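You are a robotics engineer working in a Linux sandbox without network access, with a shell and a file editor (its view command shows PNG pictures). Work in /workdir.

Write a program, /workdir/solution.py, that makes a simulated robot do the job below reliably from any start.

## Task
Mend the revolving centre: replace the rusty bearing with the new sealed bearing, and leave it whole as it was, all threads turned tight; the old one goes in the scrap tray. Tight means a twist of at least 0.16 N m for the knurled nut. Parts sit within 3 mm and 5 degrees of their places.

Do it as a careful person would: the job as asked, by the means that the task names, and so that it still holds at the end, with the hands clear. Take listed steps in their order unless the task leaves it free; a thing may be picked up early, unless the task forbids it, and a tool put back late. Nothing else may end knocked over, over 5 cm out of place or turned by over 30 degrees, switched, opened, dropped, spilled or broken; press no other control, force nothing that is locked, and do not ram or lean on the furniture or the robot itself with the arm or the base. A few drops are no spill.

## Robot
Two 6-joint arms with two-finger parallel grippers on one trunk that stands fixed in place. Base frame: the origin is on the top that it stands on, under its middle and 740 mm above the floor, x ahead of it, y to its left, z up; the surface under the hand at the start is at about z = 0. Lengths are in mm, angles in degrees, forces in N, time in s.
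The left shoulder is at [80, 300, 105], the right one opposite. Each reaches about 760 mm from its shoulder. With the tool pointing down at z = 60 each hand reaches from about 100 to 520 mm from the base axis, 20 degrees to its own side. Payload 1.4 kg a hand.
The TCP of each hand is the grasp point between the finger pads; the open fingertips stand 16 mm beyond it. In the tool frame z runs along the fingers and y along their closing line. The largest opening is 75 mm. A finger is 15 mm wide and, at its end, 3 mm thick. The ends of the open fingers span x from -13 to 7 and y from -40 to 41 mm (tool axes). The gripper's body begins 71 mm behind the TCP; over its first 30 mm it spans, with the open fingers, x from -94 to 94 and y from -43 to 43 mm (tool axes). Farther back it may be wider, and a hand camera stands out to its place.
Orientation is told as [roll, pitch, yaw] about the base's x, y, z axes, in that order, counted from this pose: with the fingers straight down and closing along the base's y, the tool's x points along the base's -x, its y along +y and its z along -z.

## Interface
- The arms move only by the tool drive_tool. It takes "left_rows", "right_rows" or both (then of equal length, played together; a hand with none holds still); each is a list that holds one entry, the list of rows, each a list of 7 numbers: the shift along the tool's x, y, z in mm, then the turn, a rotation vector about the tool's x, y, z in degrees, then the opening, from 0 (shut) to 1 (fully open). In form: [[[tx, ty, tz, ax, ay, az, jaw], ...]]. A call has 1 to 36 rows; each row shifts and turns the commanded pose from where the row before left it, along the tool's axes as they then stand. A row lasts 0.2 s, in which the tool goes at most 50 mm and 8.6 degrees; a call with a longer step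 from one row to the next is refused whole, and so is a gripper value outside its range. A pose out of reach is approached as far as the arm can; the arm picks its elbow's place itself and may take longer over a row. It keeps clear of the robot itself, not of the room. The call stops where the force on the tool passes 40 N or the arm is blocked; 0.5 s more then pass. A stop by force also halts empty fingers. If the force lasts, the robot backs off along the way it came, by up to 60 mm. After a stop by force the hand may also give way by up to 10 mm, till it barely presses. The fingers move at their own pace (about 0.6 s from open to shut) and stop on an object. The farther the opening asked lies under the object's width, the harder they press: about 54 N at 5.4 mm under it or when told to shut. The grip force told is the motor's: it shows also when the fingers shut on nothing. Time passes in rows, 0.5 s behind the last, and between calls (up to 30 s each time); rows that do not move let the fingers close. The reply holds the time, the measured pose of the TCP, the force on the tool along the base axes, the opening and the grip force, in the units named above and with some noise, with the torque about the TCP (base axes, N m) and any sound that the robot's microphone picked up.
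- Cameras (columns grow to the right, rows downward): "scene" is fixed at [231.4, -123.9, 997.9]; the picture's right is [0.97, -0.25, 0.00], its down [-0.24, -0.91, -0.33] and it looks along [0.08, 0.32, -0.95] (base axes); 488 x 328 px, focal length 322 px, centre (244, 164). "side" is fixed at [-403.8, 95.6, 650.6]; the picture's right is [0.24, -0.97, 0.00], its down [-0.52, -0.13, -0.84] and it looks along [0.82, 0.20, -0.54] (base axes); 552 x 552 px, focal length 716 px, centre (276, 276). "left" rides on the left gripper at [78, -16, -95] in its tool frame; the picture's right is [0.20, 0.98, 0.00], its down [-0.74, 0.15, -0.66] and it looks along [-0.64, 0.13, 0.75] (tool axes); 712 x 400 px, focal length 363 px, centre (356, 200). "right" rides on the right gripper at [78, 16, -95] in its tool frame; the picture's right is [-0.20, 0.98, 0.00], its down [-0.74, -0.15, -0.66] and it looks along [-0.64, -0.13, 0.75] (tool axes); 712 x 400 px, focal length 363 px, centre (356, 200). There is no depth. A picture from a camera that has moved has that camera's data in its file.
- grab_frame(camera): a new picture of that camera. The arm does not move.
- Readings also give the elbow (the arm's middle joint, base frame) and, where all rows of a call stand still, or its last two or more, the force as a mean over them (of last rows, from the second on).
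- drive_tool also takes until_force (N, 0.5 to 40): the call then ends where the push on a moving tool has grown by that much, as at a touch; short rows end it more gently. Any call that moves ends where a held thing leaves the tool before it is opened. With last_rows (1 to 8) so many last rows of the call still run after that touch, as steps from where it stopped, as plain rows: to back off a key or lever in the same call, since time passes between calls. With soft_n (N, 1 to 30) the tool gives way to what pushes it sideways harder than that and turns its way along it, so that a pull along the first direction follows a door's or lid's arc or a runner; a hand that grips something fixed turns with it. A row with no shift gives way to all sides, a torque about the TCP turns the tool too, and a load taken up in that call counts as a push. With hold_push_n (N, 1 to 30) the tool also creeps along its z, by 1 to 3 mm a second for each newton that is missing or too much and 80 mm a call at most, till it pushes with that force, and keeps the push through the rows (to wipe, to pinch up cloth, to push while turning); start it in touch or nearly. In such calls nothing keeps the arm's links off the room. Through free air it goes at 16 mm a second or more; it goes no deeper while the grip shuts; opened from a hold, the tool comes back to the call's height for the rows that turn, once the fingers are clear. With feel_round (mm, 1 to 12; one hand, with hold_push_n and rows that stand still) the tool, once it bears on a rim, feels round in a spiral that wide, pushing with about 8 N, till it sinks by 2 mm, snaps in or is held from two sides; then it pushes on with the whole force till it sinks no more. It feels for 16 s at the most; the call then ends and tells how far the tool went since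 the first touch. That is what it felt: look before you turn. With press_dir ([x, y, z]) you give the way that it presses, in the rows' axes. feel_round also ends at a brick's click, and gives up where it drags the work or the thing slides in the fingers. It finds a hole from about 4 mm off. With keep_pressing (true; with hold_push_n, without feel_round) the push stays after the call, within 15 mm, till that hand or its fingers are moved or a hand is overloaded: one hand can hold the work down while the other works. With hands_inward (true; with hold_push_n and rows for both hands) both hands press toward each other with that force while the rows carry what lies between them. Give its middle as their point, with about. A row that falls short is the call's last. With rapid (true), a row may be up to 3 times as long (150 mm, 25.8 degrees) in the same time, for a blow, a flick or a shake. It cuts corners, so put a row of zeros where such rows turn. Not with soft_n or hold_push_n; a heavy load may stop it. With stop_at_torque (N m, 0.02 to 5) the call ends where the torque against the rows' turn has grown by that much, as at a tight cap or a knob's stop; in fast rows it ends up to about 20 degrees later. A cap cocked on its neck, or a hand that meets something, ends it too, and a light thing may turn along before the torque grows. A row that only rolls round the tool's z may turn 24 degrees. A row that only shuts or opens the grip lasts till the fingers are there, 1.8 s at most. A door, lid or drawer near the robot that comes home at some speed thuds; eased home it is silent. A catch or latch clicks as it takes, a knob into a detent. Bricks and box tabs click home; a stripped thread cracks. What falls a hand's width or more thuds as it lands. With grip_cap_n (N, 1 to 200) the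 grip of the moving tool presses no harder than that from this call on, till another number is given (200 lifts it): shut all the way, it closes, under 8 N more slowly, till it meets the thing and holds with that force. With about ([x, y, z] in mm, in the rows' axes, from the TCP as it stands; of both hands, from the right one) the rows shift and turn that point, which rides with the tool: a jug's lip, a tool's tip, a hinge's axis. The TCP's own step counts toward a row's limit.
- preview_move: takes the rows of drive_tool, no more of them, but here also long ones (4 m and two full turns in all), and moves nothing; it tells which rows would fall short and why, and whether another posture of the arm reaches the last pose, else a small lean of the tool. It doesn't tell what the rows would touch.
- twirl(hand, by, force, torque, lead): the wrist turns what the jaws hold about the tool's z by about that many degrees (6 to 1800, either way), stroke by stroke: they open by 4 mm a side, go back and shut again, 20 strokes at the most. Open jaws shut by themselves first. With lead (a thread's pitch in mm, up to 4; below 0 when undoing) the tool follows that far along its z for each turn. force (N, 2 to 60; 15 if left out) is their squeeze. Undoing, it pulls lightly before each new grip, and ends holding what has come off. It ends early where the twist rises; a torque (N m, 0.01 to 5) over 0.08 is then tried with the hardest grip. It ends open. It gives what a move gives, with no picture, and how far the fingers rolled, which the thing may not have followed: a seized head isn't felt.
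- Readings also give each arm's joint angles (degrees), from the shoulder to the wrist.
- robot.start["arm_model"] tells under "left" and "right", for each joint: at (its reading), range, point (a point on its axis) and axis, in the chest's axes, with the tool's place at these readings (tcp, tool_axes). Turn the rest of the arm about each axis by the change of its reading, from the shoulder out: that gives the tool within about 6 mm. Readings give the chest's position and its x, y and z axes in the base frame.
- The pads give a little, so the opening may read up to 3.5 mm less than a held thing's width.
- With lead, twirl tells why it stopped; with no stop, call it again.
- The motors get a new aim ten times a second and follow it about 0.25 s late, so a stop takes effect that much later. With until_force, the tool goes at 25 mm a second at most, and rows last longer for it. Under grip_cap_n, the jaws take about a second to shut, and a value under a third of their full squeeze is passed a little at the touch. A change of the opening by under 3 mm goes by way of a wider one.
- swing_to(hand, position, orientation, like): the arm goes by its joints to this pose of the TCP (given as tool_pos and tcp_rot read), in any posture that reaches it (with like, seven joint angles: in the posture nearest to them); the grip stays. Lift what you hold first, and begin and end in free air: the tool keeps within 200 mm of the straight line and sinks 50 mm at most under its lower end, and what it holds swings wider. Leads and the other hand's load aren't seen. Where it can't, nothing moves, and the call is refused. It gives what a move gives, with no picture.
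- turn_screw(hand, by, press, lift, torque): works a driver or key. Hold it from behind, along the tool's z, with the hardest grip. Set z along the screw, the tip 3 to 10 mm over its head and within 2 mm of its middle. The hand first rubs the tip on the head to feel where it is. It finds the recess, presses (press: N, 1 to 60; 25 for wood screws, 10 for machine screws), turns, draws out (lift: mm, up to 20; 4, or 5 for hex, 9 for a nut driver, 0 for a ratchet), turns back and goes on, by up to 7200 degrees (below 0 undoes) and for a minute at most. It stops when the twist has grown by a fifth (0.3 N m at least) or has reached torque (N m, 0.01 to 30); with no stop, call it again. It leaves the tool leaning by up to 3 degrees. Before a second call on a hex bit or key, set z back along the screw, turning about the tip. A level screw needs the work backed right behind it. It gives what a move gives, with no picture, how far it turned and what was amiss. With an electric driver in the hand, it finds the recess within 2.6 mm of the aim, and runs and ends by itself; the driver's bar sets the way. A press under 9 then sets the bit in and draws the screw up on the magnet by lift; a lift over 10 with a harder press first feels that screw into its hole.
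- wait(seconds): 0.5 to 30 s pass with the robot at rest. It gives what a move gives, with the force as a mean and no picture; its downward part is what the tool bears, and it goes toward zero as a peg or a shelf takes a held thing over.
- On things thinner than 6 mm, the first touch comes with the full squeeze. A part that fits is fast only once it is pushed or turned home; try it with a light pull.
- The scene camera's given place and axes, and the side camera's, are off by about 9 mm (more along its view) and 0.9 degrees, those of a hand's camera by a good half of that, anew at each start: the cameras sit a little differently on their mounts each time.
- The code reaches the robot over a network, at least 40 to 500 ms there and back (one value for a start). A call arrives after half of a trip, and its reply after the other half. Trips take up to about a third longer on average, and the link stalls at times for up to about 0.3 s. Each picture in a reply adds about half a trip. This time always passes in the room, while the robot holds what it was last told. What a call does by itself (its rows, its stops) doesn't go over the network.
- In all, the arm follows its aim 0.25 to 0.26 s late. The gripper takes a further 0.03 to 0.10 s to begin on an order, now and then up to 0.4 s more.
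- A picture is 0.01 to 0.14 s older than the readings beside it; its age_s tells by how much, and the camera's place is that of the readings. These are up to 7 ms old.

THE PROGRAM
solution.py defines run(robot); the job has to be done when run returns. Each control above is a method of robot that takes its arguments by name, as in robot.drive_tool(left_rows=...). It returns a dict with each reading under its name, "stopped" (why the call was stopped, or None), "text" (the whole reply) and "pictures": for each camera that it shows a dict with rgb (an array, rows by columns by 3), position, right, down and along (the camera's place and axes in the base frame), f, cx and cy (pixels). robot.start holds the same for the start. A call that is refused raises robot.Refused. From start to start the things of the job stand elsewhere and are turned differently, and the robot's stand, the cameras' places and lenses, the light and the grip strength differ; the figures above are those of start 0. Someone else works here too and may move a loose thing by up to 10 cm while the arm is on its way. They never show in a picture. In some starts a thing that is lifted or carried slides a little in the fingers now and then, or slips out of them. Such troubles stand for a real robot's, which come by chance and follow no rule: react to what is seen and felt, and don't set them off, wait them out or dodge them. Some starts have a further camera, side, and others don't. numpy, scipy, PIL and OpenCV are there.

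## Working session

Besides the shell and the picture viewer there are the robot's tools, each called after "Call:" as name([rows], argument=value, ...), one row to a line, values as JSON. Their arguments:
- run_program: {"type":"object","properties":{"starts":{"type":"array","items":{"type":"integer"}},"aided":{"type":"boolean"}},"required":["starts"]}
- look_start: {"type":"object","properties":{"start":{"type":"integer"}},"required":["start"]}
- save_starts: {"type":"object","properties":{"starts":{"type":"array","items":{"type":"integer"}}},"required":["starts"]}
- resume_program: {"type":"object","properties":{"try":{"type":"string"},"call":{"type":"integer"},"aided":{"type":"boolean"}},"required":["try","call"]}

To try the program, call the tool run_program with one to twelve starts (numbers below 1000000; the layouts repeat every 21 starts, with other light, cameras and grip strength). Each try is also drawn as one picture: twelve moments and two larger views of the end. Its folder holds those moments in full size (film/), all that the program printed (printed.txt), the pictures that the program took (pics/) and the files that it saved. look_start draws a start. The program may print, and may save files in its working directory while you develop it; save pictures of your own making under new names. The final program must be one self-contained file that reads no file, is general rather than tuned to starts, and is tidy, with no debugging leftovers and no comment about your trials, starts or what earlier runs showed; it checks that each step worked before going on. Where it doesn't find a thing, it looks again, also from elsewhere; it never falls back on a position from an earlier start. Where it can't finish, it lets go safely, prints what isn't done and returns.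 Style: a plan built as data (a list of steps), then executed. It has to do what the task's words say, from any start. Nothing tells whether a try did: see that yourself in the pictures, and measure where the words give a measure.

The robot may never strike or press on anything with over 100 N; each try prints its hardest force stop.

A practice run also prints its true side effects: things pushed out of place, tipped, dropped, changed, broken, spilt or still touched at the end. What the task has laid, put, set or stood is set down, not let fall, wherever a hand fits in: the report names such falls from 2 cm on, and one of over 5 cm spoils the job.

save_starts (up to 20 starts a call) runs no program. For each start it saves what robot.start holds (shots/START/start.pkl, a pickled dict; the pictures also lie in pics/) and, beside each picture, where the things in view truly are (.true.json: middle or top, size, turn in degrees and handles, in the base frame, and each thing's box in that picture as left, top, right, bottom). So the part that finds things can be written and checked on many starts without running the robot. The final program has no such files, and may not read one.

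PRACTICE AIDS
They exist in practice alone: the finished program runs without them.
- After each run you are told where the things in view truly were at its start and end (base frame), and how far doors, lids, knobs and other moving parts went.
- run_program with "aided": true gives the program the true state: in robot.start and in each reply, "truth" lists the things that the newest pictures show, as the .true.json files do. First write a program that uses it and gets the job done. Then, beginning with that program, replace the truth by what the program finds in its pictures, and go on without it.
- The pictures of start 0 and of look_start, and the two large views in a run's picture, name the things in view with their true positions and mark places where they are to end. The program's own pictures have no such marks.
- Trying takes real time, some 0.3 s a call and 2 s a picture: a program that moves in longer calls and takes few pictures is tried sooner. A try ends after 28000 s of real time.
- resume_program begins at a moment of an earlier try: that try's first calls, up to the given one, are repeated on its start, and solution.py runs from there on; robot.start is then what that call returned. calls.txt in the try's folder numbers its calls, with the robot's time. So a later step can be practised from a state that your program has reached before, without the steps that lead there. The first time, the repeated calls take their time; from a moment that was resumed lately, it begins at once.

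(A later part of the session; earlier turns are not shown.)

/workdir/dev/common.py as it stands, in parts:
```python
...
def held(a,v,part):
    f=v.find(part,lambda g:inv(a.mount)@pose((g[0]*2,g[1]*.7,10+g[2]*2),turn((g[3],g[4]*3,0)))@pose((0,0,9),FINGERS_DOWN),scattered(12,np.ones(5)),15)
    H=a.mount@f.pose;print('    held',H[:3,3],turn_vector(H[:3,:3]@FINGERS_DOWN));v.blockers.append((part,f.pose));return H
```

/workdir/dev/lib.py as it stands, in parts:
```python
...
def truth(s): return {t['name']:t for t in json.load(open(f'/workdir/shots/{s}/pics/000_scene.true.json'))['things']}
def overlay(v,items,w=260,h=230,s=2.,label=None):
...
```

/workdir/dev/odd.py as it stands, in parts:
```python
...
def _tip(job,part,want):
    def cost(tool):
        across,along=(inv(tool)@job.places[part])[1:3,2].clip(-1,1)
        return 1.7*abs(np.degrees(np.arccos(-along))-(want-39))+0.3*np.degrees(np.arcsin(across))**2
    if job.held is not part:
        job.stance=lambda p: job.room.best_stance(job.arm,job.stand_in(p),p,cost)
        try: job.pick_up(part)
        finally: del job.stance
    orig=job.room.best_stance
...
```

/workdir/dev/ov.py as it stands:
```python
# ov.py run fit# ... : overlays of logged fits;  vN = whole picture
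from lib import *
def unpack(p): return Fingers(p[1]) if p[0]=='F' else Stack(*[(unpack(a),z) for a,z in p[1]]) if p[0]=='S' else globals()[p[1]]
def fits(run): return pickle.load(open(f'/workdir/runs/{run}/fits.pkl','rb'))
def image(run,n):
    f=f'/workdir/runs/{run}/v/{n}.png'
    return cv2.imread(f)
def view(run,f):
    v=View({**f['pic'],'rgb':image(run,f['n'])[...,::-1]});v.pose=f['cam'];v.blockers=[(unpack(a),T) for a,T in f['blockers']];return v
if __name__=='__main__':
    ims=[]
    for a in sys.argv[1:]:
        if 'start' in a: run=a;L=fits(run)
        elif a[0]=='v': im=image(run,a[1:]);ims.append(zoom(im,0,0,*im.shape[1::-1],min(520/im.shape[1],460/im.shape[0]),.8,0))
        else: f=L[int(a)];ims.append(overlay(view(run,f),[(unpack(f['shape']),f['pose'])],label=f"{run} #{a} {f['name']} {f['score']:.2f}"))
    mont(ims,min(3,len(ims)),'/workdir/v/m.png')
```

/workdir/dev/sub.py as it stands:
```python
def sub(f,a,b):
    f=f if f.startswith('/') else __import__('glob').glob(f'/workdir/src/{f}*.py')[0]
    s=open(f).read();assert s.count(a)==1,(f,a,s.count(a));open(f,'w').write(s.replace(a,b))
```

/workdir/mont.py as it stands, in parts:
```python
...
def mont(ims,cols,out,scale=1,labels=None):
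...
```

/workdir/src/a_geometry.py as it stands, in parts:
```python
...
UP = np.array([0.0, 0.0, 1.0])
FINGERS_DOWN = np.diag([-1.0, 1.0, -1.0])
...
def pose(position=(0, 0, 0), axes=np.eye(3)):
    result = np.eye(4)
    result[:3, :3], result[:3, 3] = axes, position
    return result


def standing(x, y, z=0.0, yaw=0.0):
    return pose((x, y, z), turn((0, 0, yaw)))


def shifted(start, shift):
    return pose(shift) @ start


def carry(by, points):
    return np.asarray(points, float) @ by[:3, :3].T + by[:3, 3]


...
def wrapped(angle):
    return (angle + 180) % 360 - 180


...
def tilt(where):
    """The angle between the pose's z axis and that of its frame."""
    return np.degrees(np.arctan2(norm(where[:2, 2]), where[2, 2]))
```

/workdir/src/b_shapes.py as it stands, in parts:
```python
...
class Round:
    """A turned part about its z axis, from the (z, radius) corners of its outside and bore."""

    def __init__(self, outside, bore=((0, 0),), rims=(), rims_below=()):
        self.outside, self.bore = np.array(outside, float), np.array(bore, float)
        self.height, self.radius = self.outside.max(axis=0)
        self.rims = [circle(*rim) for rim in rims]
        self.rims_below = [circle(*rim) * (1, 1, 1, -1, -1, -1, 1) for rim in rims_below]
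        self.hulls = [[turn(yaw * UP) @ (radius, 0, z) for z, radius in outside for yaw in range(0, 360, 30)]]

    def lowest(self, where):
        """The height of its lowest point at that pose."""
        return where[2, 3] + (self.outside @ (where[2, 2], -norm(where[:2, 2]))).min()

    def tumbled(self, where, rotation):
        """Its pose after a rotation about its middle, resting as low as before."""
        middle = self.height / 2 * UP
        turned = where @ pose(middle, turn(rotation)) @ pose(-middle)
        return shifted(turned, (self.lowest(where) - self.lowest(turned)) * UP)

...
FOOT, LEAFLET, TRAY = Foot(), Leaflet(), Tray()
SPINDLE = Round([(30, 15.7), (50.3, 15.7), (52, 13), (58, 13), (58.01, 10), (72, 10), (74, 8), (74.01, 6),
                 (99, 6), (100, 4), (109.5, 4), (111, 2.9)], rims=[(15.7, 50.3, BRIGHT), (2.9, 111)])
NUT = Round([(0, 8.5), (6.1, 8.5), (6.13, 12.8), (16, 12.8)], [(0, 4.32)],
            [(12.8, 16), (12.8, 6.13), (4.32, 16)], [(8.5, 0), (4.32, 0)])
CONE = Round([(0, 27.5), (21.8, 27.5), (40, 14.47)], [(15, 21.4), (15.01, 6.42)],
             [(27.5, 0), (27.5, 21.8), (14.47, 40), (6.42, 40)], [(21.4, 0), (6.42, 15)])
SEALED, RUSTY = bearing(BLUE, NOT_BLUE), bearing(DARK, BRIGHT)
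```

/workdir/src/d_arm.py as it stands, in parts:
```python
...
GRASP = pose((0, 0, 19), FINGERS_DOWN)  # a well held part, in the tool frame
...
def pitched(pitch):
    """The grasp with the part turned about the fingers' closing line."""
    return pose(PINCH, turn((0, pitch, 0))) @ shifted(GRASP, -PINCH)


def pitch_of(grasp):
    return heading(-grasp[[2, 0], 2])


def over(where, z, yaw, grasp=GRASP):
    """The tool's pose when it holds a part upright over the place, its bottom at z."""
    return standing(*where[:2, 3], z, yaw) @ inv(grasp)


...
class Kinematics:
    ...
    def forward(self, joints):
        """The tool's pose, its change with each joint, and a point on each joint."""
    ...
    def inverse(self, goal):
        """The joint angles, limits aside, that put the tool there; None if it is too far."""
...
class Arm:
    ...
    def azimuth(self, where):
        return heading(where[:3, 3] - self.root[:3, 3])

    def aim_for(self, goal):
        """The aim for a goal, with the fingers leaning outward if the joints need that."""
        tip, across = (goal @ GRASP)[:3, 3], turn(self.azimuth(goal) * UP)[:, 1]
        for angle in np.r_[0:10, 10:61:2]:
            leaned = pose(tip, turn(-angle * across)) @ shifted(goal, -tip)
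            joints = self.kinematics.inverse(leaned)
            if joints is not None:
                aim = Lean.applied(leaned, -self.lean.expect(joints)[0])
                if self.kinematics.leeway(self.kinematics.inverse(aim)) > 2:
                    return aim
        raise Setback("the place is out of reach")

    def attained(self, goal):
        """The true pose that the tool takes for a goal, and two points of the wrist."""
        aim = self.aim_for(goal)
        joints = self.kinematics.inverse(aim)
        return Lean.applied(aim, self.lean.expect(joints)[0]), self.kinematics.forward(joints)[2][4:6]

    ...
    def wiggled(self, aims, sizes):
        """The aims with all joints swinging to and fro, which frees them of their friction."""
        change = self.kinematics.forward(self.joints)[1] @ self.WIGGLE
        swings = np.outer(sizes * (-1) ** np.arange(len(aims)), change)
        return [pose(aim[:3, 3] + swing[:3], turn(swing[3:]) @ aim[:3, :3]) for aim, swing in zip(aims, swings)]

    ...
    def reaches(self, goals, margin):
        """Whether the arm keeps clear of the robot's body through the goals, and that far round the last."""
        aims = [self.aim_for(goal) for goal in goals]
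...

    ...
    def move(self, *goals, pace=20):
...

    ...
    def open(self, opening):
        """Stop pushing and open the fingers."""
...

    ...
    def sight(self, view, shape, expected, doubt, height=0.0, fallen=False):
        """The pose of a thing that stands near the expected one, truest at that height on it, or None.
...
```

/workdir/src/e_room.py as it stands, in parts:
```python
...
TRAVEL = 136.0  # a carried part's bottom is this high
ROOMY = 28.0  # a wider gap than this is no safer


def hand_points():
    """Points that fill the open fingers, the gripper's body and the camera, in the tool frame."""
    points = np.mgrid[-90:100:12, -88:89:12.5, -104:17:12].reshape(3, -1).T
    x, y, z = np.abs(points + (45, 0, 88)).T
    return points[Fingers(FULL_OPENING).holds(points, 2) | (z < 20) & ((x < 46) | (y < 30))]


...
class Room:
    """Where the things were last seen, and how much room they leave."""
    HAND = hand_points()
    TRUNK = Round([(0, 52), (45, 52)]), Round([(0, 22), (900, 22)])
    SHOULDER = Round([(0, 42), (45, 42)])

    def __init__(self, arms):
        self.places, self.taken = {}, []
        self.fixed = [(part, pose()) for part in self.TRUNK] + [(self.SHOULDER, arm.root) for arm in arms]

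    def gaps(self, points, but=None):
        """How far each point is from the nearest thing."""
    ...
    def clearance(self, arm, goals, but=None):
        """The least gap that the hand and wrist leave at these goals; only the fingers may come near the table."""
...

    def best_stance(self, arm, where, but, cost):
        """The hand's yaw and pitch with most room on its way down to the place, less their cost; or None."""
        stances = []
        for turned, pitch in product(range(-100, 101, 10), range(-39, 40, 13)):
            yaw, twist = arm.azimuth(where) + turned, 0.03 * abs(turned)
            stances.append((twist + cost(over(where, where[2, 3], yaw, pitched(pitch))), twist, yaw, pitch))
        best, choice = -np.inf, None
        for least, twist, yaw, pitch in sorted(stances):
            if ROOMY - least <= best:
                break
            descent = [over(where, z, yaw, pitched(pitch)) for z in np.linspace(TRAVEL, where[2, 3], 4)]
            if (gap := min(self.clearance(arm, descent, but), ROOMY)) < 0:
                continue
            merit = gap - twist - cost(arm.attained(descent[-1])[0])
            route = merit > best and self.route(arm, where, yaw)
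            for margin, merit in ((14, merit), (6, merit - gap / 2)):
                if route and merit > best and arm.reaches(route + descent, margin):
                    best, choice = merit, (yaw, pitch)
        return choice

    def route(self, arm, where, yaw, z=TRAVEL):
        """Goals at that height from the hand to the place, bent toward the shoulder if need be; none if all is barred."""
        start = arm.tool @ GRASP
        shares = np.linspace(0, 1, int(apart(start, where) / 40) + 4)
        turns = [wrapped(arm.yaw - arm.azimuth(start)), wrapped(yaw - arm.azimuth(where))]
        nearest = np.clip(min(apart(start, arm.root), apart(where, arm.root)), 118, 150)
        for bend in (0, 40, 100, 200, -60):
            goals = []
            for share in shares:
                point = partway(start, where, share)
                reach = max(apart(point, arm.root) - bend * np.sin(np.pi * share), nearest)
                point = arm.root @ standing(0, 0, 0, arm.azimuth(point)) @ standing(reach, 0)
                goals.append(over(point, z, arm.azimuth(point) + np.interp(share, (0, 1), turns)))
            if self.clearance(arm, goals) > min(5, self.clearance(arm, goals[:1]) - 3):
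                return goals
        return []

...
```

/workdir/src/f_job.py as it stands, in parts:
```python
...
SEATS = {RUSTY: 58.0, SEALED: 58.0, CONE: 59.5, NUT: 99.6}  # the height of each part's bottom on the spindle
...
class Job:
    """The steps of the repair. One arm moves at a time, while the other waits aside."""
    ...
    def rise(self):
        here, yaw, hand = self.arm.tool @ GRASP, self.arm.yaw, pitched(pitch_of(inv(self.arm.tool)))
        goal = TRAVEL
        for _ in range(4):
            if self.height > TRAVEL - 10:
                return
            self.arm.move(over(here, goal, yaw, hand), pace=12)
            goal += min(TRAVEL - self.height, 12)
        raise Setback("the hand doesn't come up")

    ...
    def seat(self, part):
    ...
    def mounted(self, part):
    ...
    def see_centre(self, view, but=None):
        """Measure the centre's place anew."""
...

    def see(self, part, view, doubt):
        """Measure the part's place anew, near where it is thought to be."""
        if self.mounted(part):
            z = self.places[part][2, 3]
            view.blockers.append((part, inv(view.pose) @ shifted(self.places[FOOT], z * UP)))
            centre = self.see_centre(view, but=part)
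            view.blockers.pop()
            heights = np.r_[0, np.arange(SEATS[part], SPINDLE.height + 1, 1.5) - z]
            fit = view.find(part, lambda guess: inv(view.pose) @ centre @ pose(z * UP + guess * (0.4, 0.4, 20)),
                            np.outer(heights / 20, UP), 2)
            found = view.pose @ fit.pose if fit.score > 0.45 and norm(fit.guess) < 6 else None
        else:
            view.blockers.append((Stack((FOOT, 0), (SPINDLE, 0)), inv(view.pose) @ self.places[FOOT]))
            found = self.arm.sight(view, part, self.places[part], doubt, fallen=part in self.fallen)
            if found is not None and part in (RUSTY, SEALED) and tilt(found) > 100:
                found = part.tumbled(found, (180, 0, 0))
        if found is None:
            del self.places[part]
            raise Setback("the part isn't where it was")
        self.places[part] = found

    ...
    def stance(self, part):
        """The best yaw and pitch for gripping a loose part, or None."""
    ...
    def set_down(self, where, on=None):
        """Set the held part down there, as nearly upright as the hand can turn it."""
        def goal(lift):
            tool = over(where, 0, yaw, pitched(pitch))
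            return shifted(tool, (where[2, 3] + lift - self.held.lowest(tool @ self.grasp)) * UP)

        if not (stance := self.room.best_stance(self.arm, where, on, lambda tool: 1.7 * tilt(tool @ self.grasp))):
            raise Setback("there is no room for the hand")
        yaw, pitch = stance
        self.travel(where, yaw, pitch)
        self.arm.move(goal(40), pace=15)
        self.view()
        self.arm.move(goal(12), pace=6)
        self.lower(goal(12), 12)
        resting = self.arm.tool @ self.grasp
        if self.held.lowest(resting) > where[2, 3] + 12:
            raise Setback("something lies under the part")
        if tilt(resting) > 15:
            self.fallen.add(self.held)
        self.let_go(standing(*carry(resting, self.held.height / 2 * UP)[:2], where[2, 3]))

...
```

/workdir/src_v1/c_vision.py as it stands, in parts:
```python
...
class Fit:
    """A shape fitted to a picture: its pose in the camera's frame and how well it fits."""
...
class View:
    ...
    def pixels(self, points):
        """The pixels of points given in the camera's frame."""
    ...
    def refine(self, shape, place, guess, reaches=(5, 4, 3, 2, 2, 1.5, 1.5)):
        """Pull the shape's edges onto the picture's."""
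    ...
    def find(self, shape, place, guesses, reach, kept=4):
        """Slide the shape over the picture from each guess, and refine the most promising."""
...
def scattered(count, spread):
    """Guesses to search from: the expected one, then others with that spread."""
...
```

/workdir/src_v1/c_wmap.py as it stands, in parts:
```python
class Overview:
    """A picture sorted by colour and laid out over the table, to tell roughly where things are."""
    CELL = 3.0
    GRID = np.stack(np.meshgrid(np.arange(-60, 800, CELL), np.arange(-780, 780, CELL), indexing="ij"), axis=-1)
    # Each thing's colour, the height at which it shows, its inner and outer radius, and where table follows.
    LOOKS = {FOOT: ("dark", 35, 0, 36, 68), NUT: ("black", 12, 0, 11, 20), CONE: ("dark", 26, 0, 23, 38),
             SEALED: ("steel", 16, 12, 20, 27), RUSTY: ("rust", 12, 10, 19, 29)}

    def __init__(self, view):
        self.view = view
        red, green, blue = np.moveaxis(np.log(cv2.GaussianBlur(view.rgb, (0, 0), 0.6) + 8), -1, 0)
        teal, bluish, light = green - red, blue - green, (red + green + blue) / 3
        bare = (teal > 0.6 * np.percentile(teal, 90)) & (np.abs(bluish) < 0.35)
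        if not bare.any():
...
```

```bash
cd /workdir; sed -n 274,312p runs/024_start3/printed.txt | cut -c1-200; echo; sed -n 292,306p runs/024_start5/printed.txt | cut -c1-160;  echo; sed -n 297,310p runs/024_start7/printed.txt | cut -c1-160
```

```text
      TRUE rusty bearing [265.0, 288.0, 12.0] 0 -45.0
    fit#57 v36 sight RUSTY 0.75 g [-0.7  0.   0.8 -0.1 -0.  -0. ] 
    sight [264.6 285.7   4. ]@-0 grasp at [263.8 285.6   3.6] lean [ 1.8 -1.   1.3]
  c181 t481 l rise<look_at 11 [265.5 285.7 147.6] [-2.   1.7 -4.7] F [-1.3  0.9 -2.1] Tz 0.01 w 62.6 0.1 
  c182 t482 l travel<look_at 6 [200.  289.5 153.5] [-2.  -0.7 -4.6] F [1.3 0.2 1. ] Tz -0.05 w 74.9 0.1 
    tray v37  (0.84 [264. 285.   0.]@126)
Done: put the rusty bearing in the scrap tray.
  c184 t488 l travel<withdraw 18 [ 94.2 493.4 152.8] [-1.4  1.5 79.2] F [ 0.1 -2.  -1.9] Tz -0.03 w 74.9 0.1 
    best_stance   (23.51 -39)
  c190 t500 r travel<look_at 28 [ 108.2 -200.5  152.4] [ 0.7 -2.8 63.7] F [ 0.5 -2.6 -2.6] Tz -0.01 w 75.0 0.2 
    fit#58 v38 calibrate Fingers 0.90 g [ 0.3 -0.2  1.2  0.3  0.1  1. ] 
    fit#59 v38 sight SEALED 0.88 g [ 0.6 -1.1  0.4  0.2 -1.1  0. ] 
    sight [ 124.5 -191.5    0. ]@-29 grasp at [ 109.7 -198.9  137.5] lean [ 2.1 -3.9  4. ]
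    best_stance   (29.30 -39)
  c195 t512 r travel<pick_up 11 [ 126.5 -206.3  152.6] [ 26.6 -12.4  32.5] F [1.2 1.  1.3] Tz -0.03 w 75.0 0.0 
  c196 t515 r settle<close_on 23 [ 132.9 -187.    82.1] [ 4.3 39.6 31. ] F [-1.  -0.9  0.6] Tz -0.02 w 75.0 0.0 {'right hand out of reach, approached as far as the arm can': 'row 10 (row 10: joint 4 a
Setback in 'dev _tip': the arm falls short.
    best_stance   (29.30 -39)
  c200 t523 r rise<look_at 7 [ 125.6 -202.3  156.8] [26.5 -9.2 32.7] F [0.9 1.8 2.1] Tz -0.06 w 75.0 0.0 
  c201 t526 r travel<look_at 9 [ 118.5 -200.2  151.3] [ 4.  -0.2 57.8] F [ 0.  -1.4 -3. ] Tz -0.06 w 75.0 0.1 
    fit#60 v39 sight SEALED 0.90 g [ 0.1 -0.5  0.4  0.   0.1  0. ] 
    sight [ 124.5 -190.6    0. ]@-29 grasp at [ 118.9 -198.9  135.6] lean [ 1.5 -4.4  3.3]
    best_stance   (29.51 -39)
  c206 t536 r travel<pick_up 11 [ 126.7 -204.9  156.2] [26.2 -9.4 32.9] F [0.9 0.3 1.4] Tz -0.01 w 75.0 0.0 
  c207 t539 r settle<close_on 23 [ 128.7 -187.1   82. ] [ 4.6 40.6 32.7] F [-2.3 -1.5 -0.2] Tz 0.02 w 75.0 0.1 {'right hand out of reach, approached as far as the arm can': 'row 10 (row 10: joint 4 at
Setback in 'dev _tip': the arm falls short.
    best_stance   (29.51 -39)
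Looking further: the place is out of reach.
Looking further: the place is out of reach.
Setback in 'dev _tip': the place is out of reach.
Looking further: the place is out of reach.
Setback in 'dev _tip': the place is out of reach.
Looking further: the place is out of reach.
Setback in 'dev _tip': the place is out of reach.
Looking further: the place is out of reach.
Setback in 'dev _tip': the place is out of reach.
Setback in 'let go safely': the place is out of reach.
Setback in 'let go safely': the place is out of reach.
Setback in 'let go safely': the place is out of reach.

    sight [253.9  84.4   0. ]@-147 grasp at [254.7  84.7   0.2] lean [ 1.9  0.8 -0.3]
  c194 t534 l shut<close_on 4 [254.3  84.5  19.5] [   1.8   -0.8 -127.1] F [-0.6  1.1  0.6] Tz 0.01 w 41.5 14.4 
  c195 t537 l rise<pick_up 12 [256.7  83.8 145. ] [   0.9   -0.5 -127.2] F [ 0.5  0.9 -1.3] Tz 0.02 w 41.5 14.5 
      TRUE sealed bearing [257.0, 91.0, 133.0] 1 35.0
    best_stance   (5.15 0)
  c198 t544 l travel<set_down 20 [210.1 194.9 151.3] [-0.7 -1.6  3.7] F [ 2.3 -0.8  1. ] Tz -0.04 w 41.5 14.2 
  c199 t546 l set_down 7 [204.2 198.7  59.2] [-0.4 -1.   4.3] F [-0.6 -1.8  1. ] Tz -0.01 w 41.5 14.4 
      TRUE sealed bearing [207.0, 199.0, 50.0] 0 166.0
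    fit#62 v42 view SEALED 0.65 g [-0.4  0.4  0.3  0.  -0.2] held [-1.2  0.3 19.8] [ 0.  -1.2 -0. ]
  c201 t550 l set_down 5 [206.  197.5  45.8] [-0.8 -1.7  4.4] F [-4.5 -1.  14.9] Tz 0.06 w 41.5 14.8 
  c202 t551 l ease<lower 5 [207.1 196.7  43.8] [-1.5 -2.5  4.5] F [-5.4  0.  18.6] Tz 0.02 w 41.5 14.0 
  c203 t553 l ease<lower 5 [207.3 196.6  42.3] [-1.6 -2.6  4.5] F [-7.9  1.6 23.7] Tz 0.11 w 41.5 14.4 
  c204 t555 l ease<lower 5 [207.7 196.1  41.6] [-1.9 -3.   4.5] F [-8.9  2.  27.8] Tz 0.1 w 41.5 14.9 
Setback in 'dev _put': something lies under the part.
      TRUE sealed bearing [208.0, 198.0, 36.0] 3 166.0

  c219 t540 l shut<close_on 4 [272.7 284.6  16.9] [ 0.9  1.1 56.2] F [ 1.5 -0.2  0.9] Tz -0.03 w 25.5 15.4 
  c220 t543 l rise<pick_up 12 [274.8 284.4 146.1] [ 1.1  1.2 56.2] F [-0.5  1.1 -2.7] Tz -0.02 w 25.5 15.1 
      TRUE knurled nut [274.0, 286.0, 137.0] 1 7.0
    best_stance   (-15.94 13)
  c222 t550 l travel<set_down 15 [305.2 229.6 154.8] [ -0.6  -9.9 -15.2] F [2.4 1.1 2.6] Tz 0.06 w 25.5 15.4 
  c223 t553 l set_down 7 [310.6 228.5  63.3] [ -0.6 -12.4 -15.3] F [0.7 0.9 1.8] Tz 0.02 w 25.0 15.6 
      TRUE knurled nut [312.0, 228.0, 53.0] 13 -68.0
    fit#62 v42 view NUT 0.66 g [0.1 0.3 0.7 0.4 0.5] held [ 0.6  0.1 20.7] [0.4 2.3 0. ]
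  c225 t555 l set_down 5 [310.1 227.6  39. ] [ -0.9 -12.2 -15.6] F [-1.5  0.2  3. ] Tz 0.0 w 25.0 15.5 
  c226 t557 l ease<lower 5 [311.4 225.7  35.1] [ -1.4 -12.5 -15.9] F [-0.1  0.2  6.5] Tz -0.04 w 25.0 14.7 
  c227 t559 l ease<lower 5 [311.1 226.5  34.1] [ -1.3 -12.8 -16. ] F [-2.5  0.5  7.9] Tz -0.09 w 25.0 15.4 
  c228 t560 l ease<lower 5 [311.  226.3  33.4] [ -1.2 -13.  -16.1] F [-2.2  0.8 13.2] Tz -0.1 w 25.0 15.4 
Setback in 'dev _put': something lies under the part.
      TRUE knurled nut [312.0, 225.0, 24.0] 14 -69.0
```

```bash
cd /workdir; grep -h "out of reach, appr" runs/0[12]*/printed.txt | cut -c90-330 | head -5; grep -l best_stance dev/*.py; cat dev/d8.py
```

```text
.01 w 45.2 0.1 {'left hand out of reach, approached as far as the arm can': "row 1 (row 1: the arm can't take that pose from this posture; short by 0.0 "}
 1.1] Tz -0.01 w 75.0 0.0 {'right hand out of reach, approached as far as the arm can': "row 6 (row 6: the arm would meet the robot's body; short by 4.0 mm and 0.0 degrees)"}
 0.8] Tz -0.02 w 75.0 0.1 {'right hand out of reach, approached as far as the arm can': "row 1 (row 1: the arm would meet the robot's body; short by 14.0 mm and 0.0 degrees)"}
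 1.3] Tz -0.04 w 75.0 0.1 {'right hand out of reach, approached as far as the arm can': "row 1 (row 1: the arm would meet the robot's body; short by 15.0 mm and 0.0 degrees)"}
 1.7] Tz -0.02 w 75.0 0.1 {'right hand out of reach, approached as far as the arm can': "row 1 (row 1: the arm would meet the robot's body; short by 14.0 mm and 0.0 degrees)"}
dev/hooks.py
dev/odd.py
from ov import *
for run in ('012_start0','012_start1','012_start12'):
    L=fits(run);s=int(run.split('start')[1])
    class R: start=start(s)
    for f in [f for f in L if f['name']=='FOOT+CONE+NUT']:
      for off in ((0,0),(20,-20),(-25,10)):
        a=Arm(R,'left');v=view(run,f);a.mount=f['mount']
        a.reply={'left_tool_pos':f['read'][:3,3],'left_tcp_rot':Rotation.from_matrix(f['read'][:3,:3]@FINGERS_DOWN).as_euler('xyz',degrees=True),'left_joint angles':f['joints']}
        t=time.time();lead=standing(*np.add(truth(s)['cone head']['centre'][:2],off),0,37)
        where=a.sight(v,HEAD,lead,20)
        if where is None: print(run,None);continue
        seen=inv(v.pose)@where;v.blockers.append((HEAD,seen))
        fit=v.find(FOOT,lambda g:seen@standing(*g*(4,4,4,180)),np.outer(range(-90,90,6),(0,0,0,1/180)),15)
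        print(run,where[:3,3],a.lean.expect(a.joints)[0],round(fit.score,2),fit.guess,heading((where@standing(0,0,0,180*fit.guess[3]))[:3,0]).round(),round(time.time()-t,1))
```

```bash
cd /workdir
grep -n "np.eye(size)" src/d_arm.py; grep -n "format_exc" dev/hooks.py; grep -h -o "right hand out of reach.*" runs/024_start3/printed.txt | head -3; grep -rh -m1 -o "out of reach.*commanded.*" runs/00*/printed.txt | head -3 | cut -c1-500
```

```text
284:        after = inv(inv(fit.information + np.eye(size))[:3, :3])
69:    except Exception: print(__import__('traceback').format_exc())
right hand out of reach, approached as far as the arm can': 'row 10 (row 10: joint 4 at its end (1 is at the shoulder); short by 3.0 mm and 1.0 degrees)'}
right hand out of reach, approached as far as the arm can': 'row 10 (row 10: joint 4 at its end (1 is at the shoulder); short by 11.0 mm and 2.0 degrees)'}
```

```bash
cd /workdir/dev; python3 ov.py 024_start0 64 024_start1 64 65 024_start2 v46 024_start4 66 024_start6 56; for s in 1 2 4 7; do echo == $s; grep -v '^$' ../runs/024_start$s/printed.txt | grep -B12 -m1 -E "^cpu" | grep -v '^  c' | cut -c1-170; done
```

```text
== 1
Setback in 'dev _tip': the part isn't where it was.
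    fit#65 v45 sight FOOT+SPINDLE 0.76 g [-0.2 -0.2  0.3  0.4  1.1  0. ] 
    sight [362.7 202.7   0. ]@51 grasp at [342.6 206.6 137.4] lean [ 1.9 -0.8  2.4]
    fit#66 v45 see NUT 0.05 g [-0.  -0.1  0.2] z 104.6
Looking further: the part isn't where it was.
    candidates v46 NUT ((0.63 [293.3 325.3   0. ]@37) (0.25 [248.8 143.5   0. ]@9) (0.23 [-42.7  14.1   0. ]@-12))
    best_stance   (6.18 39)
    fit#67 v47 sight NUT 0.66 g [ 0.  -0.   0.3  0.3  0.1 -1.  -0.3  0. ] 
cpu 74 views 47
== 2
    best_stance   (89.18 39)
    fit#67 v47 sight CONE 0.38 g [-0.8  0.8 -0.6  5.3  4.2 -1.9 -2.2 -0.2] 
    sight None grasp at [ 65.5 545.8 135.7] lean [1.  0.2 1.9]
Looking further: the part isn't where it was.
    best_stance   None
    best_stance   None
    best_stance   None
    fit#68 v48 sight CONE 0.57 g [ 0.3 -0.1 -0.3 -0.9 -3.6 -0.  -0.8  0.1] 
cpu 234 views 48
== 4
Setback in 'dev _tip': the part isn't where it was.
    fit#66 v46 sight FOOT+SPINDLE 0.77 g [-0.3  0.1 -0.   0.1  0.8  0. ] 
    sight [264.3 254.4   0. ]@-89 grasp at [248.8 251.9 134.8] lean [-0.5 -3.9  1.9]
    fit#67 v46 see CONE 0.09 g [-0.8  0.   0. ] z 60.4
Looking further: the part isn't where it was.
    candidates v47 CONE ((0.65 [349.1 186.2   0. ]@-143) (0.37 [262.9 246.7   0. ]@-43) (0.35 [-9.9 -6.6  0. ]@31))
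    best_stance   (68.51 39)
    fit#68 v48 sight CONE 0.70 g [-0.1 -0.5  1.4 -0.5  0.  -0.8  1.9 -0. ] 
cpu 78 views 48
== 7
Done: put the cone head back.
    fit#93 v63 sight FOOT+SPINDLE+SEALED+CONE 0.78 g [ 0.2  0.4 -0.3 -0.5 -0.2 -0.1] 
    sight [363.2 201.4   0. ]@44 grasp at [348.  206.4 140.9] lean [-0.2 -1.4  1.4]
    fit#94 v63 see NUT 0.11 g [-0.2  0.1 -0.1] z 97.4
Looking further: the part isn't where it was.
    candidates v64 NUT ((0.47 [311.5 233.1   0. ]@10) (0.28 [402.7 206.5   0. ]@8) (0.25 [361.4 162.3   0. ]@9))
    best_stance   (-24.95 13)
    fit#95 v65 sight NUT 0.83 g [-0.   0.   0.   0.2  0.   0.   0.   0. ] 
cpu 104 views 65
```

View /workdir/v/m.png

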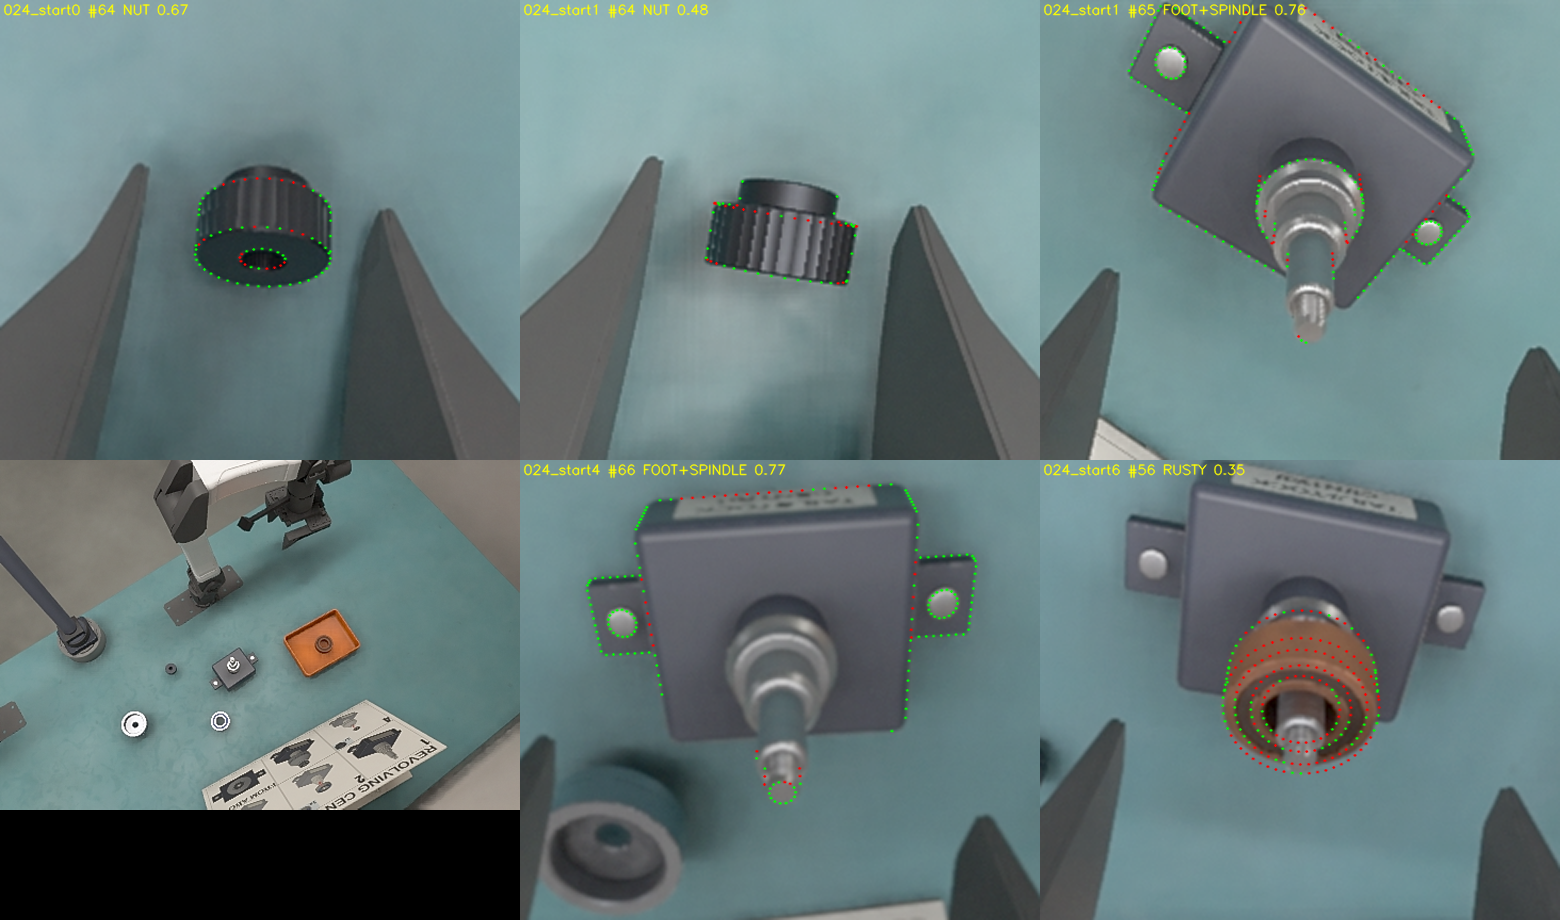

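```bash
cd /workdir/dev && python3 - <<'E'
from sub import sub
sub('c_w','CONE: ("dark", 26, 0, 23, 38)','CONE: ("thing", 26, 0, 23, 38)')
sub('b_','[(12.8, 16), (12.8, 6.13), (4.32, 16)], [(8.5, 0), (4.32, 0)])','[(12.8, 16), (12.8, 6.13), (4.32, 16), (8.5, 0)], [(4.32, 0)])')
sub('b_','[(21.4, 0), (6.42, 15)])','[(21.4, 0), (6.42, 15)], rests=(0, 125.6))')
sub('b_','''    """A turned part about its z axis, from the (z, radius) corners of its outside and bore."""

    def __init__(self, outside, bore=((0, 0),), rims=(), rims_below=()):
        self.outside, self.bore = np.array(outside, float), np.array(bore, float)
''','''    """A turned part about its z axis, from the (z, radius) corners of its outside and bore.

    Its rests are the tilts at which it may be laid on the table.
    """

    def __init__(self, outside, bore=((0, 0),), rims=(), rims_below=(), rests=(0,)):
        self.outside, self.bore, self.rests = np.array(outside, float), np.array(bore, float), rests
''')
sub('e_','''    points = np.mgrid[-90:100:12, -88:89:12.5, -104:17:12].reshape(3, -1).T
    x, y, z = np.abs(points + (45, 0, 88)).T
''','''    points = np.mgrid[-90:100:12, -88:89:12.5, -107:17:12].reshape(3, -1).T
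    x, y, z = np.abs(points + (45, 0, 89)).T
''')
sub('e_','ROOMY = 28.0  # a wider gap than this is no safer\n','')
sub('e_','''@cache
''','''def risk(gap):
    """The cost of passing a thing at that gap."""
    return 400 / min(gap, 28) if gap > 3 else np.inf


@cache
''')
s=open('/workdir/src/e_room.py').read();a=s.index('    def best_stance');b=s.index('    def route')
s=s[:a]+'''    def best_stance(self, arm, where, but, cost):
        """The hand's yaw and pitch of least cost and risk on its way down to the place, or None."""
        stances = []
        for turned, pitch in product(range(-100, 101, 10), self.PITCHES):
            yaw, twist = arm.azimuth(where) + turned, 0.03 * abs(turned)
            stances.append((twist + cost(over(where, where[2, 3], yaw, pitched(pitch))), twist, yaw, pitch))
        best, choice = np.inf, None
        for least, twist, yaw, pitch in sorted(stances):
            if least + risk(np.inf) >= best:
                break
            descent = [over(where, z, yaw, pitched(pitch)) for z in np.linspace(TRAVEL, where[2, 3], 4)]
            if least + risk(gap := self.clearance(arm, descent, but)) >= best:
                continue
            total = risk(gap) + twist + cost(arm.attained(descent[-1])[0])
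            route = total < best and self.route(arm, where, yaw)
            for margin, total in ((14, total), (6, total + risk(gap))):
                if route and total < best and arm.reaches(route + descent, margin):
                    best, choice = total, (yaw, pitch)
        return choice

'''+s[b:]
s=s.replace("    HAND = hand_points()\n","    HAND, PITCHES = hand_points(), (0, 13, -13, 26, -26, 39, -39, 46, -46)\n")
open('/workdir/src/e_room.py','w').write(s)
sub('d_','self.kinematics.inverse(aim)) > 2:','self.kinematics.inverse(aim)) > 3:')
sub('d_','change = self.kinematics.forward(self.joints)[1] @ self.WIGGLE','change = self.kinematics.forward(self.kinematics.inverse(aims[-1]))[1] @ self.WIGGLE')
sub('f_','''        here, yaw, hand = self.arm.tool @ GRASP, self.arm.yaw, pitched(pitch_of(inv(self.arm.tool)))
        goal = TRAVEL
        for _ in range(4):
            if self.height > TRAVEL - 10:
                return
            self.arm.move(over(here, goal, yaw, hand), pace=12)
            goal += min(TRAVEL - self.height, 12)
''','''        """Lift the hand, keeping as much of its pitch as the arm can."""
        pitch, yaw, z = pitch_of(inv(self.arm.tool)), self.arm.yaw, TRAVEL
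        here = self.arm.tool @ pitched(pitch)
        for _ in range(4):
            if self.height > TRAVEL - 10:
                return
            goals = [over(here, z, yaw, pitched(share * pitch)) for share in (1, 0.5, 0)]
            self.arm.move(max(goals, key=lambda goal: min(self.room.clearance(self.arm, [goal]), 0)), pace=12)
            z += min(TRAVEL - self.height, 12)
''')
sub('f_','''        if self.mounted(part):
            z = self.places[part][2, 3]
            view.blockers.append((part, inv(view.pose) @ shifted(self.places[FOOT], z * UP)))
            centre = self.see_centre(view, but=part)
            view.blockers.pop()
            heights = np.r_[0, np.arange(SEATS[part], SPINDLE.height + 1, 1.5) - z]
            fit = view.find(part, lambda guess: inv(view.pose) @ centre @ pose(z * UP + guess * (0.4, 0.4, 20)),
                            np.outer(heights / 20, UP), 2)
            found = view.pose @ fit.pose if fit.score > 0.45 and norm(fit.guess) < 6 else None
        else:
''','''        if self.mounted(part):
            found = self.sight_on_spindle(part, view)
        else:
''')
sub('f_','''    def see(self, part, view, doubt):
''','''    def sight_on_spindle(self, part, view):
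        """The part's pose on the spindle, or None. A fallen part may sit cocked."""
        def place(guess):
            level = inv(view.pose) @ centre @ pose(z * UP + guess[:3] * (play, play, 20))
            return level @ part.tumbled(pose(), (*cocking * guess[3:], 0))

        z = part.lowest(self.places[part])
        view.blockers.append((part, inv(view.pose) @ shifted(self.places[FOOT], z * UP)))
        centre = self.see_centre(view, but=part)
        view.blockers.pop()
        play, cocking, repeats = (2, 10, 6) if part in self.fallen else (0.4, 0, 1)
        heights = np.r_[z, np.arange(SEATS[part], SPINDLE.height + 1, 1.5).repeat(repeats)]
        guesses = scattered(len(heights), (0, 0, 0, 1, 1))
        guesses[:, 2] = (heights - z) / 20
        fit = view.find(part, place, guesses, int(5 * play), 3 + repeats)
        return view.pose @ fit.pose if fit.score > 0.45 and norm(fit.guess) < 6 else None

    def see(self, part, view, doubt):
''')
sub('f_','''        if not (stance := self.room.best_stance(self.arm, where, on, lambda tool: 1.7 * tilt(tool @ self.grasp))):
''','''        def cost(tool):
            angle = tilt(tool @ self.grasp)
            rest = min(self.held.rests, key=lambda rest: abs(angle - rest))
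            return 1.7 * (rest + abs(angle - rest))

        if not (stance := self.room.best_stance(self.arm, where, on, cost)):
''')
E
python3 ov.py 024_start2 67 68 024_start4 68
```

```text
(no output)
```

View /workdir/v/m.png

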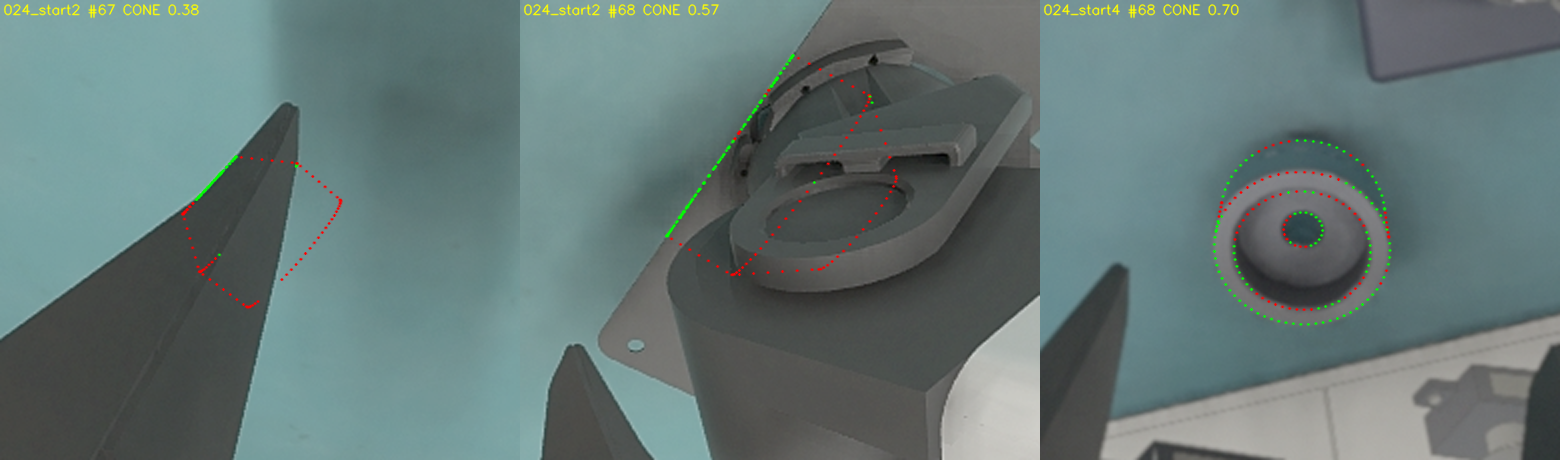

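```bash
cd /workdir/dev && python3 - <<'E'
from sub import sub
sub('c_v','''        return Fit(guess, place(guess), information, matched.sum(), len(edges))
''','''        crowding = (norm(pixels[:, None] - pixels, axis=-1) <= abs(1.5 * self.focal / place(guess)[2, 3])).sum(axis=1)
        return Fit(guess, place(guess), information, (matched / crowding).sum(), (1 / crowding).sum())
''')
E
cat > d9.py <<'E'
from ov import *
import collections
R=collections.defaultdict(list)
for run in sorted(os.listdir('../runs')):
    if run[:3] not in('022','023'): continue
    for f in fits(run):
        if f['score']<.4 or (f['name']in('NUT','FOOT+SPINDLE+RUSTY+CONE','FOOT+SPINDLE+SEALED+CONE') and f['by'][0]!='view' and f['n']%4): continue
        v=view(run,f);g=v.refine(unpack(f['shape']),lambda g:f['pose']@pose(g*.05),np.zeros(3),(1.5,))
        R[f['name'],f['by'][0]].append((f['score'],g.score))
for k,x in sorted(R.items()):
    x=np.array(x);print(k,len(x),'mean',x.mean(0),'min',x.min(0),'p5',np.percentile(x,5,axis=0))
E
time python3 d9.py
```

```text
('CONE', 'see') 60 mean [0.77 0.76] min [0.64 0.66] p5 [0.68 0.68]
('CONE', 'sight') 75 mean [0.83 0.83] min [0.72 0.74] p5 [0.76 0.77]
('CONE', 'view') 84 mean [0.76 0.76] min [0.62 0.62] p5 [0.71 0.71]
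('CONE+NUT', 'sight') 15 mean [0.81 0.81] min [0.7  0.71] p5 [0.74 0.75]
('FOOT', 'find_centre') 15 mean [0.79 0.78] min [0.71 0.7 ] p5 [0.73 0.71]
('FOOT+CONE+NUT', 'sight') 15 mean [0.83 0.83] min [0.76 0.76] p5 [0.78 0.78]
('FOOT+SPINDLE', 'sight') 116 mean [0.81 0.8 ] min [0.69 0.68] p5 [0.72 0.71]
('FOOT+SPINDLE+RUSTY', 'sight') 45 mean [0.78 0.77] min [0.62 0.59] p5 [0.64 0.64]
('FOOT+SPINDLE+RUSTY+CONE', 'sight') 60 mean [0.81 0.82] min [0.69 0.7 ] p5 [0.7  0.72]
('FOOT+SPINDLE+SEALED', 'sight') 69 mean [0.81 0.81] min [0.61 0.61] p5 [0.71 0.7 ]
('FOOT+SPINDLE+SEALED+CONE', 'sight') 74 mean [0.81 0.81] min [0.66 0.69] p5 [0.73 0.73]
('Fingers', 'calibrate') 17 mean [0.89 0.86] min [0.83 0.83] p5 [0.84 0.84]
('LEAFLET', 'leaflet') 43 mean [0.62 0.62] min [0.44 0.45] p5 [0.45 0.45]
('NUT', 'see') 120 mean [0.71 0.71] min [0.56 0.56] p5 [0.63 0.63]
('NUT', 'sight') 30 mean [0.74 0.75] min [0.64 0.61] p5 [0.66 0.66]
('NUT', 'view') 86 mean [0.68 0.69] min [0.57 0.58] p5 [0.61 0.62]
('RUSTY', 'see') 45 mean [0.76 0.76] min [0.69 0.69] p5 [0.71 0.71]
('RUSTY', 'sight') 15 mean [0.8 0.8] min [0.73 0.74] p5 [0.74 0.75]
('RUSTY', 'view') 32 mean [0.79 0.79] min [0.71 0.71] p5 [0.72 0.72]
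('SEALED', 'see') 15 mean [0.67 0.68] min [0.61 0.62] p5 [0.62 0.64]
('SEALED', 'sight') 71 mean [0.8  0.81] min [0.64 0.64] p5 [0.66 0.67]
('SEALED', 'view') 59 mean [0.73 0.73] min [0.57 0.58] p5 [0.65 0.66]
real	0m17.920s
user	0m14.991s
sys	0m0.711s
```

```bash
cd /workdir/dev && cat > fake.py <<'E'
from ov import *
def job_of(s):
    class R:
        start=start(s%21);Refused=KeyError
        def preview_move(**k): return {'text':''}
    return Job(R)
def job_at(run,i):
    f=fits(run)[i];j=job_of(int(run.split('start')[1]));a=j.arm=j.arms[f['side']=='right'];a.mount=f['mount'];S=f['side']
    a.reply={S+'_tool_pos':f['read'][:3,3],S+'_tcp_rot':Rotation.from_matrix(f['read'][:3,:3]@FINGERS_DOWN).as_euler('xyz',degrees=True),S+'_joint angles':f['joints']}
    return j,view(run,f),f
def show(T,p=None): return None if T is None else (carry(T,(p.height/2 if p else 0)*UP).round(1),round(tilt(T)))
E
cat > d10.py <<'E'
from fake import *
for run,i,p,at,d in [('024_start0',64,NUT,(205,10),8),('024_start1',64,NUT,(300,323),8),('024_start1',67,NUT,(293,325),15),('024_start2',67,CONE,(65,590),15),('024_start2',68,CONE,None,15),('024_start4',68,CONE,(349,186),15),('024_start7',95,NUT,(311,233),15)]:
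    j,v,f=job_at(run,i);t=time.time()
    T=j.arm.sight(v,p,standing(*(at or (f['cam']@f['pose'])[:2,3])),d,fallen=True)
    print(run,i,show(T,p),T is not None and v.refine(p,lambda g:inv(v.pose)@T@pose(g*.05),np.zeros(3),(1.5,)).score,round(time.time()-t,1))
for i in(56,58):
    j,v,f=job_at('024_start6',i);v.blockers=v.blockers[:1];j.places[FOOT]=standing(265,301,0,-89);j.places[RUSTY]=j.seat(RUSTY);j.fallen.add(RUSTY)
    T=j.sight_on_spindle(RUSTY,v);print(show(T,RUSTY),v.refine(RUSTY,lambda g:inv(v.pose)@T@pose(g*.05),np.zeros(3),(1.5,)).score)
for run,i,p,c,on in(('024_start7',94,NUT,(363,201,0,44),(SEALED,CONE)),('024_start4',67,CONE,(264,254,0,-89),()),('024_start4',67,SEALED,(264,254,0,-89),()),('024_start4',67,NUT,(264,254,0,-89),())):
    j,v,f=job_at(run,i);v.blockers=v.blockers[:1];j.places[FOOT]=standing(*c);j.fallen.add(p)
    for q in on+(p,): j.places[q]=j.seat(q)
    print('absent',show(j.sight_on_spindle(p,v)))
for s in range(21):
    j=job_of(s);t=truth(s);P=j.places;w=lambda n:standing(*t[n]['centre'][:2],0,t[n]['yaw'])
    P[FOOT]=P[SPINDLE]=w('cone head');P[SEALED]=w('sealed bearing')
    if 'scrap tray' in t: P[TRAY]=w('scrap tray')
    if 'leaflet' in t: P[LEAFLET]=w('leaflet')
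    out=[];t0=time.time()
    for thing in(SEALED,TRAY):
        if thing not in P: continue
        for j.arm in j.arms:
            st=j.stance(SEALED) if thing is SEALED else j.room.best_stance(j.arm,shifted(P[TRAY],4*UP),TRAY,lambda T:1.7*tilt(T@GRASP))
            if st:
                g=over(P[thing],0,st[0],pitched(st[1]));out+=[j.arm.side,round(wrapped(st[0]-j.arm.azimuth(P[thing]))),st[1],'gap',round(j.room.clearance(j.arm,[g],thing)),'tilt',round(tilt(j.arm.attained(g)[0]@GRASP)),'|'];break
    print(s,*out,round(time.time()-t0,1))
E
python3 d10.py
```

```text
024_start0 64 (array([197.6,  12.9,  11.7]), 47) 0.5455621301775149 1.2
024_start1 64 None False 1.1
024_start1 67 (array([298.9, 323.6,  13.2]), 93) 0.623893388585421 1.2
024_start2 67 None False 1.7
024_start2 68 None False 1.7
024_start4 68 (array([339. , 187.4,  20.4]), 178) 0.725864879550806 1.7
024_start7 95 (array([312.6, 232.7,   8.4]), 2) 0.8413948256467941 1.2
(array([267. , 301.3,  75.9]), 15) 0.7836538461538461
(array([267. , 301.4,  75.6]), 15) 0.7884615384615384
absent None
absent None
absent None
absent None
0 left 100 0 gap 24 tilt 0 | left 0 0 gap 90 tilt 0 | 1.3
1 left 0 0 gap 35 tilt 0 | left 0 0 gap 90 tilt 0 | 0.6
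2 left 10 0 gap 34 tilt 0 | left 0 0 gap 76 tilt 0 | 0.4
3 left -60 0 gap 35 tilt 0 | left 0 0 gap 79 tilt 0 | 5.8
4 left 0 0 gap 62 tilt 0 | left 0 0 gap 90 tilt 0 | 0.2
5 left -80 0 gap 23 tilt 0 | left 0 0 gap 90 tilt 0 | 0.7
6 left 0 0 gap 90 tilt 0 | left 0 0 gap 54 tilt 0 | 0.3
7 left -50 0 gap 28 tilt 0 | left 0 0 gap 86 tilt 0 | 1.2
8 left 70 0 gap 18 tilt 0 | left 0 0 gap 70 tilt 0 | 0.9
9 left 20 0 gap 33 tilt 0 | left 0 0 gap 90 tilt 0 | 0.5
10 left 10 0 gap 29 tilt 0 | left 0 0 gap 47 tilt 0 | 0.4
11 left -70 0 gap 25 tilt 0 | left 0 0 gap 78 tilt 0 | 1.5
12 left -50 0 gap 24 tilt 0 | left 0 0 gap 45 tilt 0 | 1.8
13 left -90 0 gap 17 tilt 0 | left -50 0 gap 90 tilt 0 | 5.5
14 left 0 0 gap 31 tilt 0 | left 0 0 gap 82 tilt 0 | 0.4
15 left -70 0 gap 26 tilt 0 | left 0 0 gap 90 tilt 0 | 1.4
16 left 0 0 gap 46 tilt 0 | left 0 0 gap 90 tilt 0 | 0.3
17 left 20 0 gap 36 tilt 0 | left 0 0 gap 58 tilt 0 | 0.5
18 left 20 0 gap 36 tilt 0 | left 0 0 gap 57 tilt 0 | 0.8
19 left 0 0 gap 50 tilt 0 | left 0 0 gap 90 tilt 0 | 0.3
20 left 20 0 gap 28 tilt 0 | left 0 0 gap 76 tilt 0 | 0.4
```

```bash
cd /workdir/dev && cat > d11.py <<'E'
from fake import *
ims=[]
for run,i in [('024_start0',64),('024_start1',64),('024_start1',67)]:
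    f=fits(run)[i];v=view(run,f)
    ims.append(overlay(v,[(NUT,f['pose'])],100,80,5.))
mont(ims,3,'/workdir/v/m.png')
E
python3 d11.py
```

```text
(no output)
```

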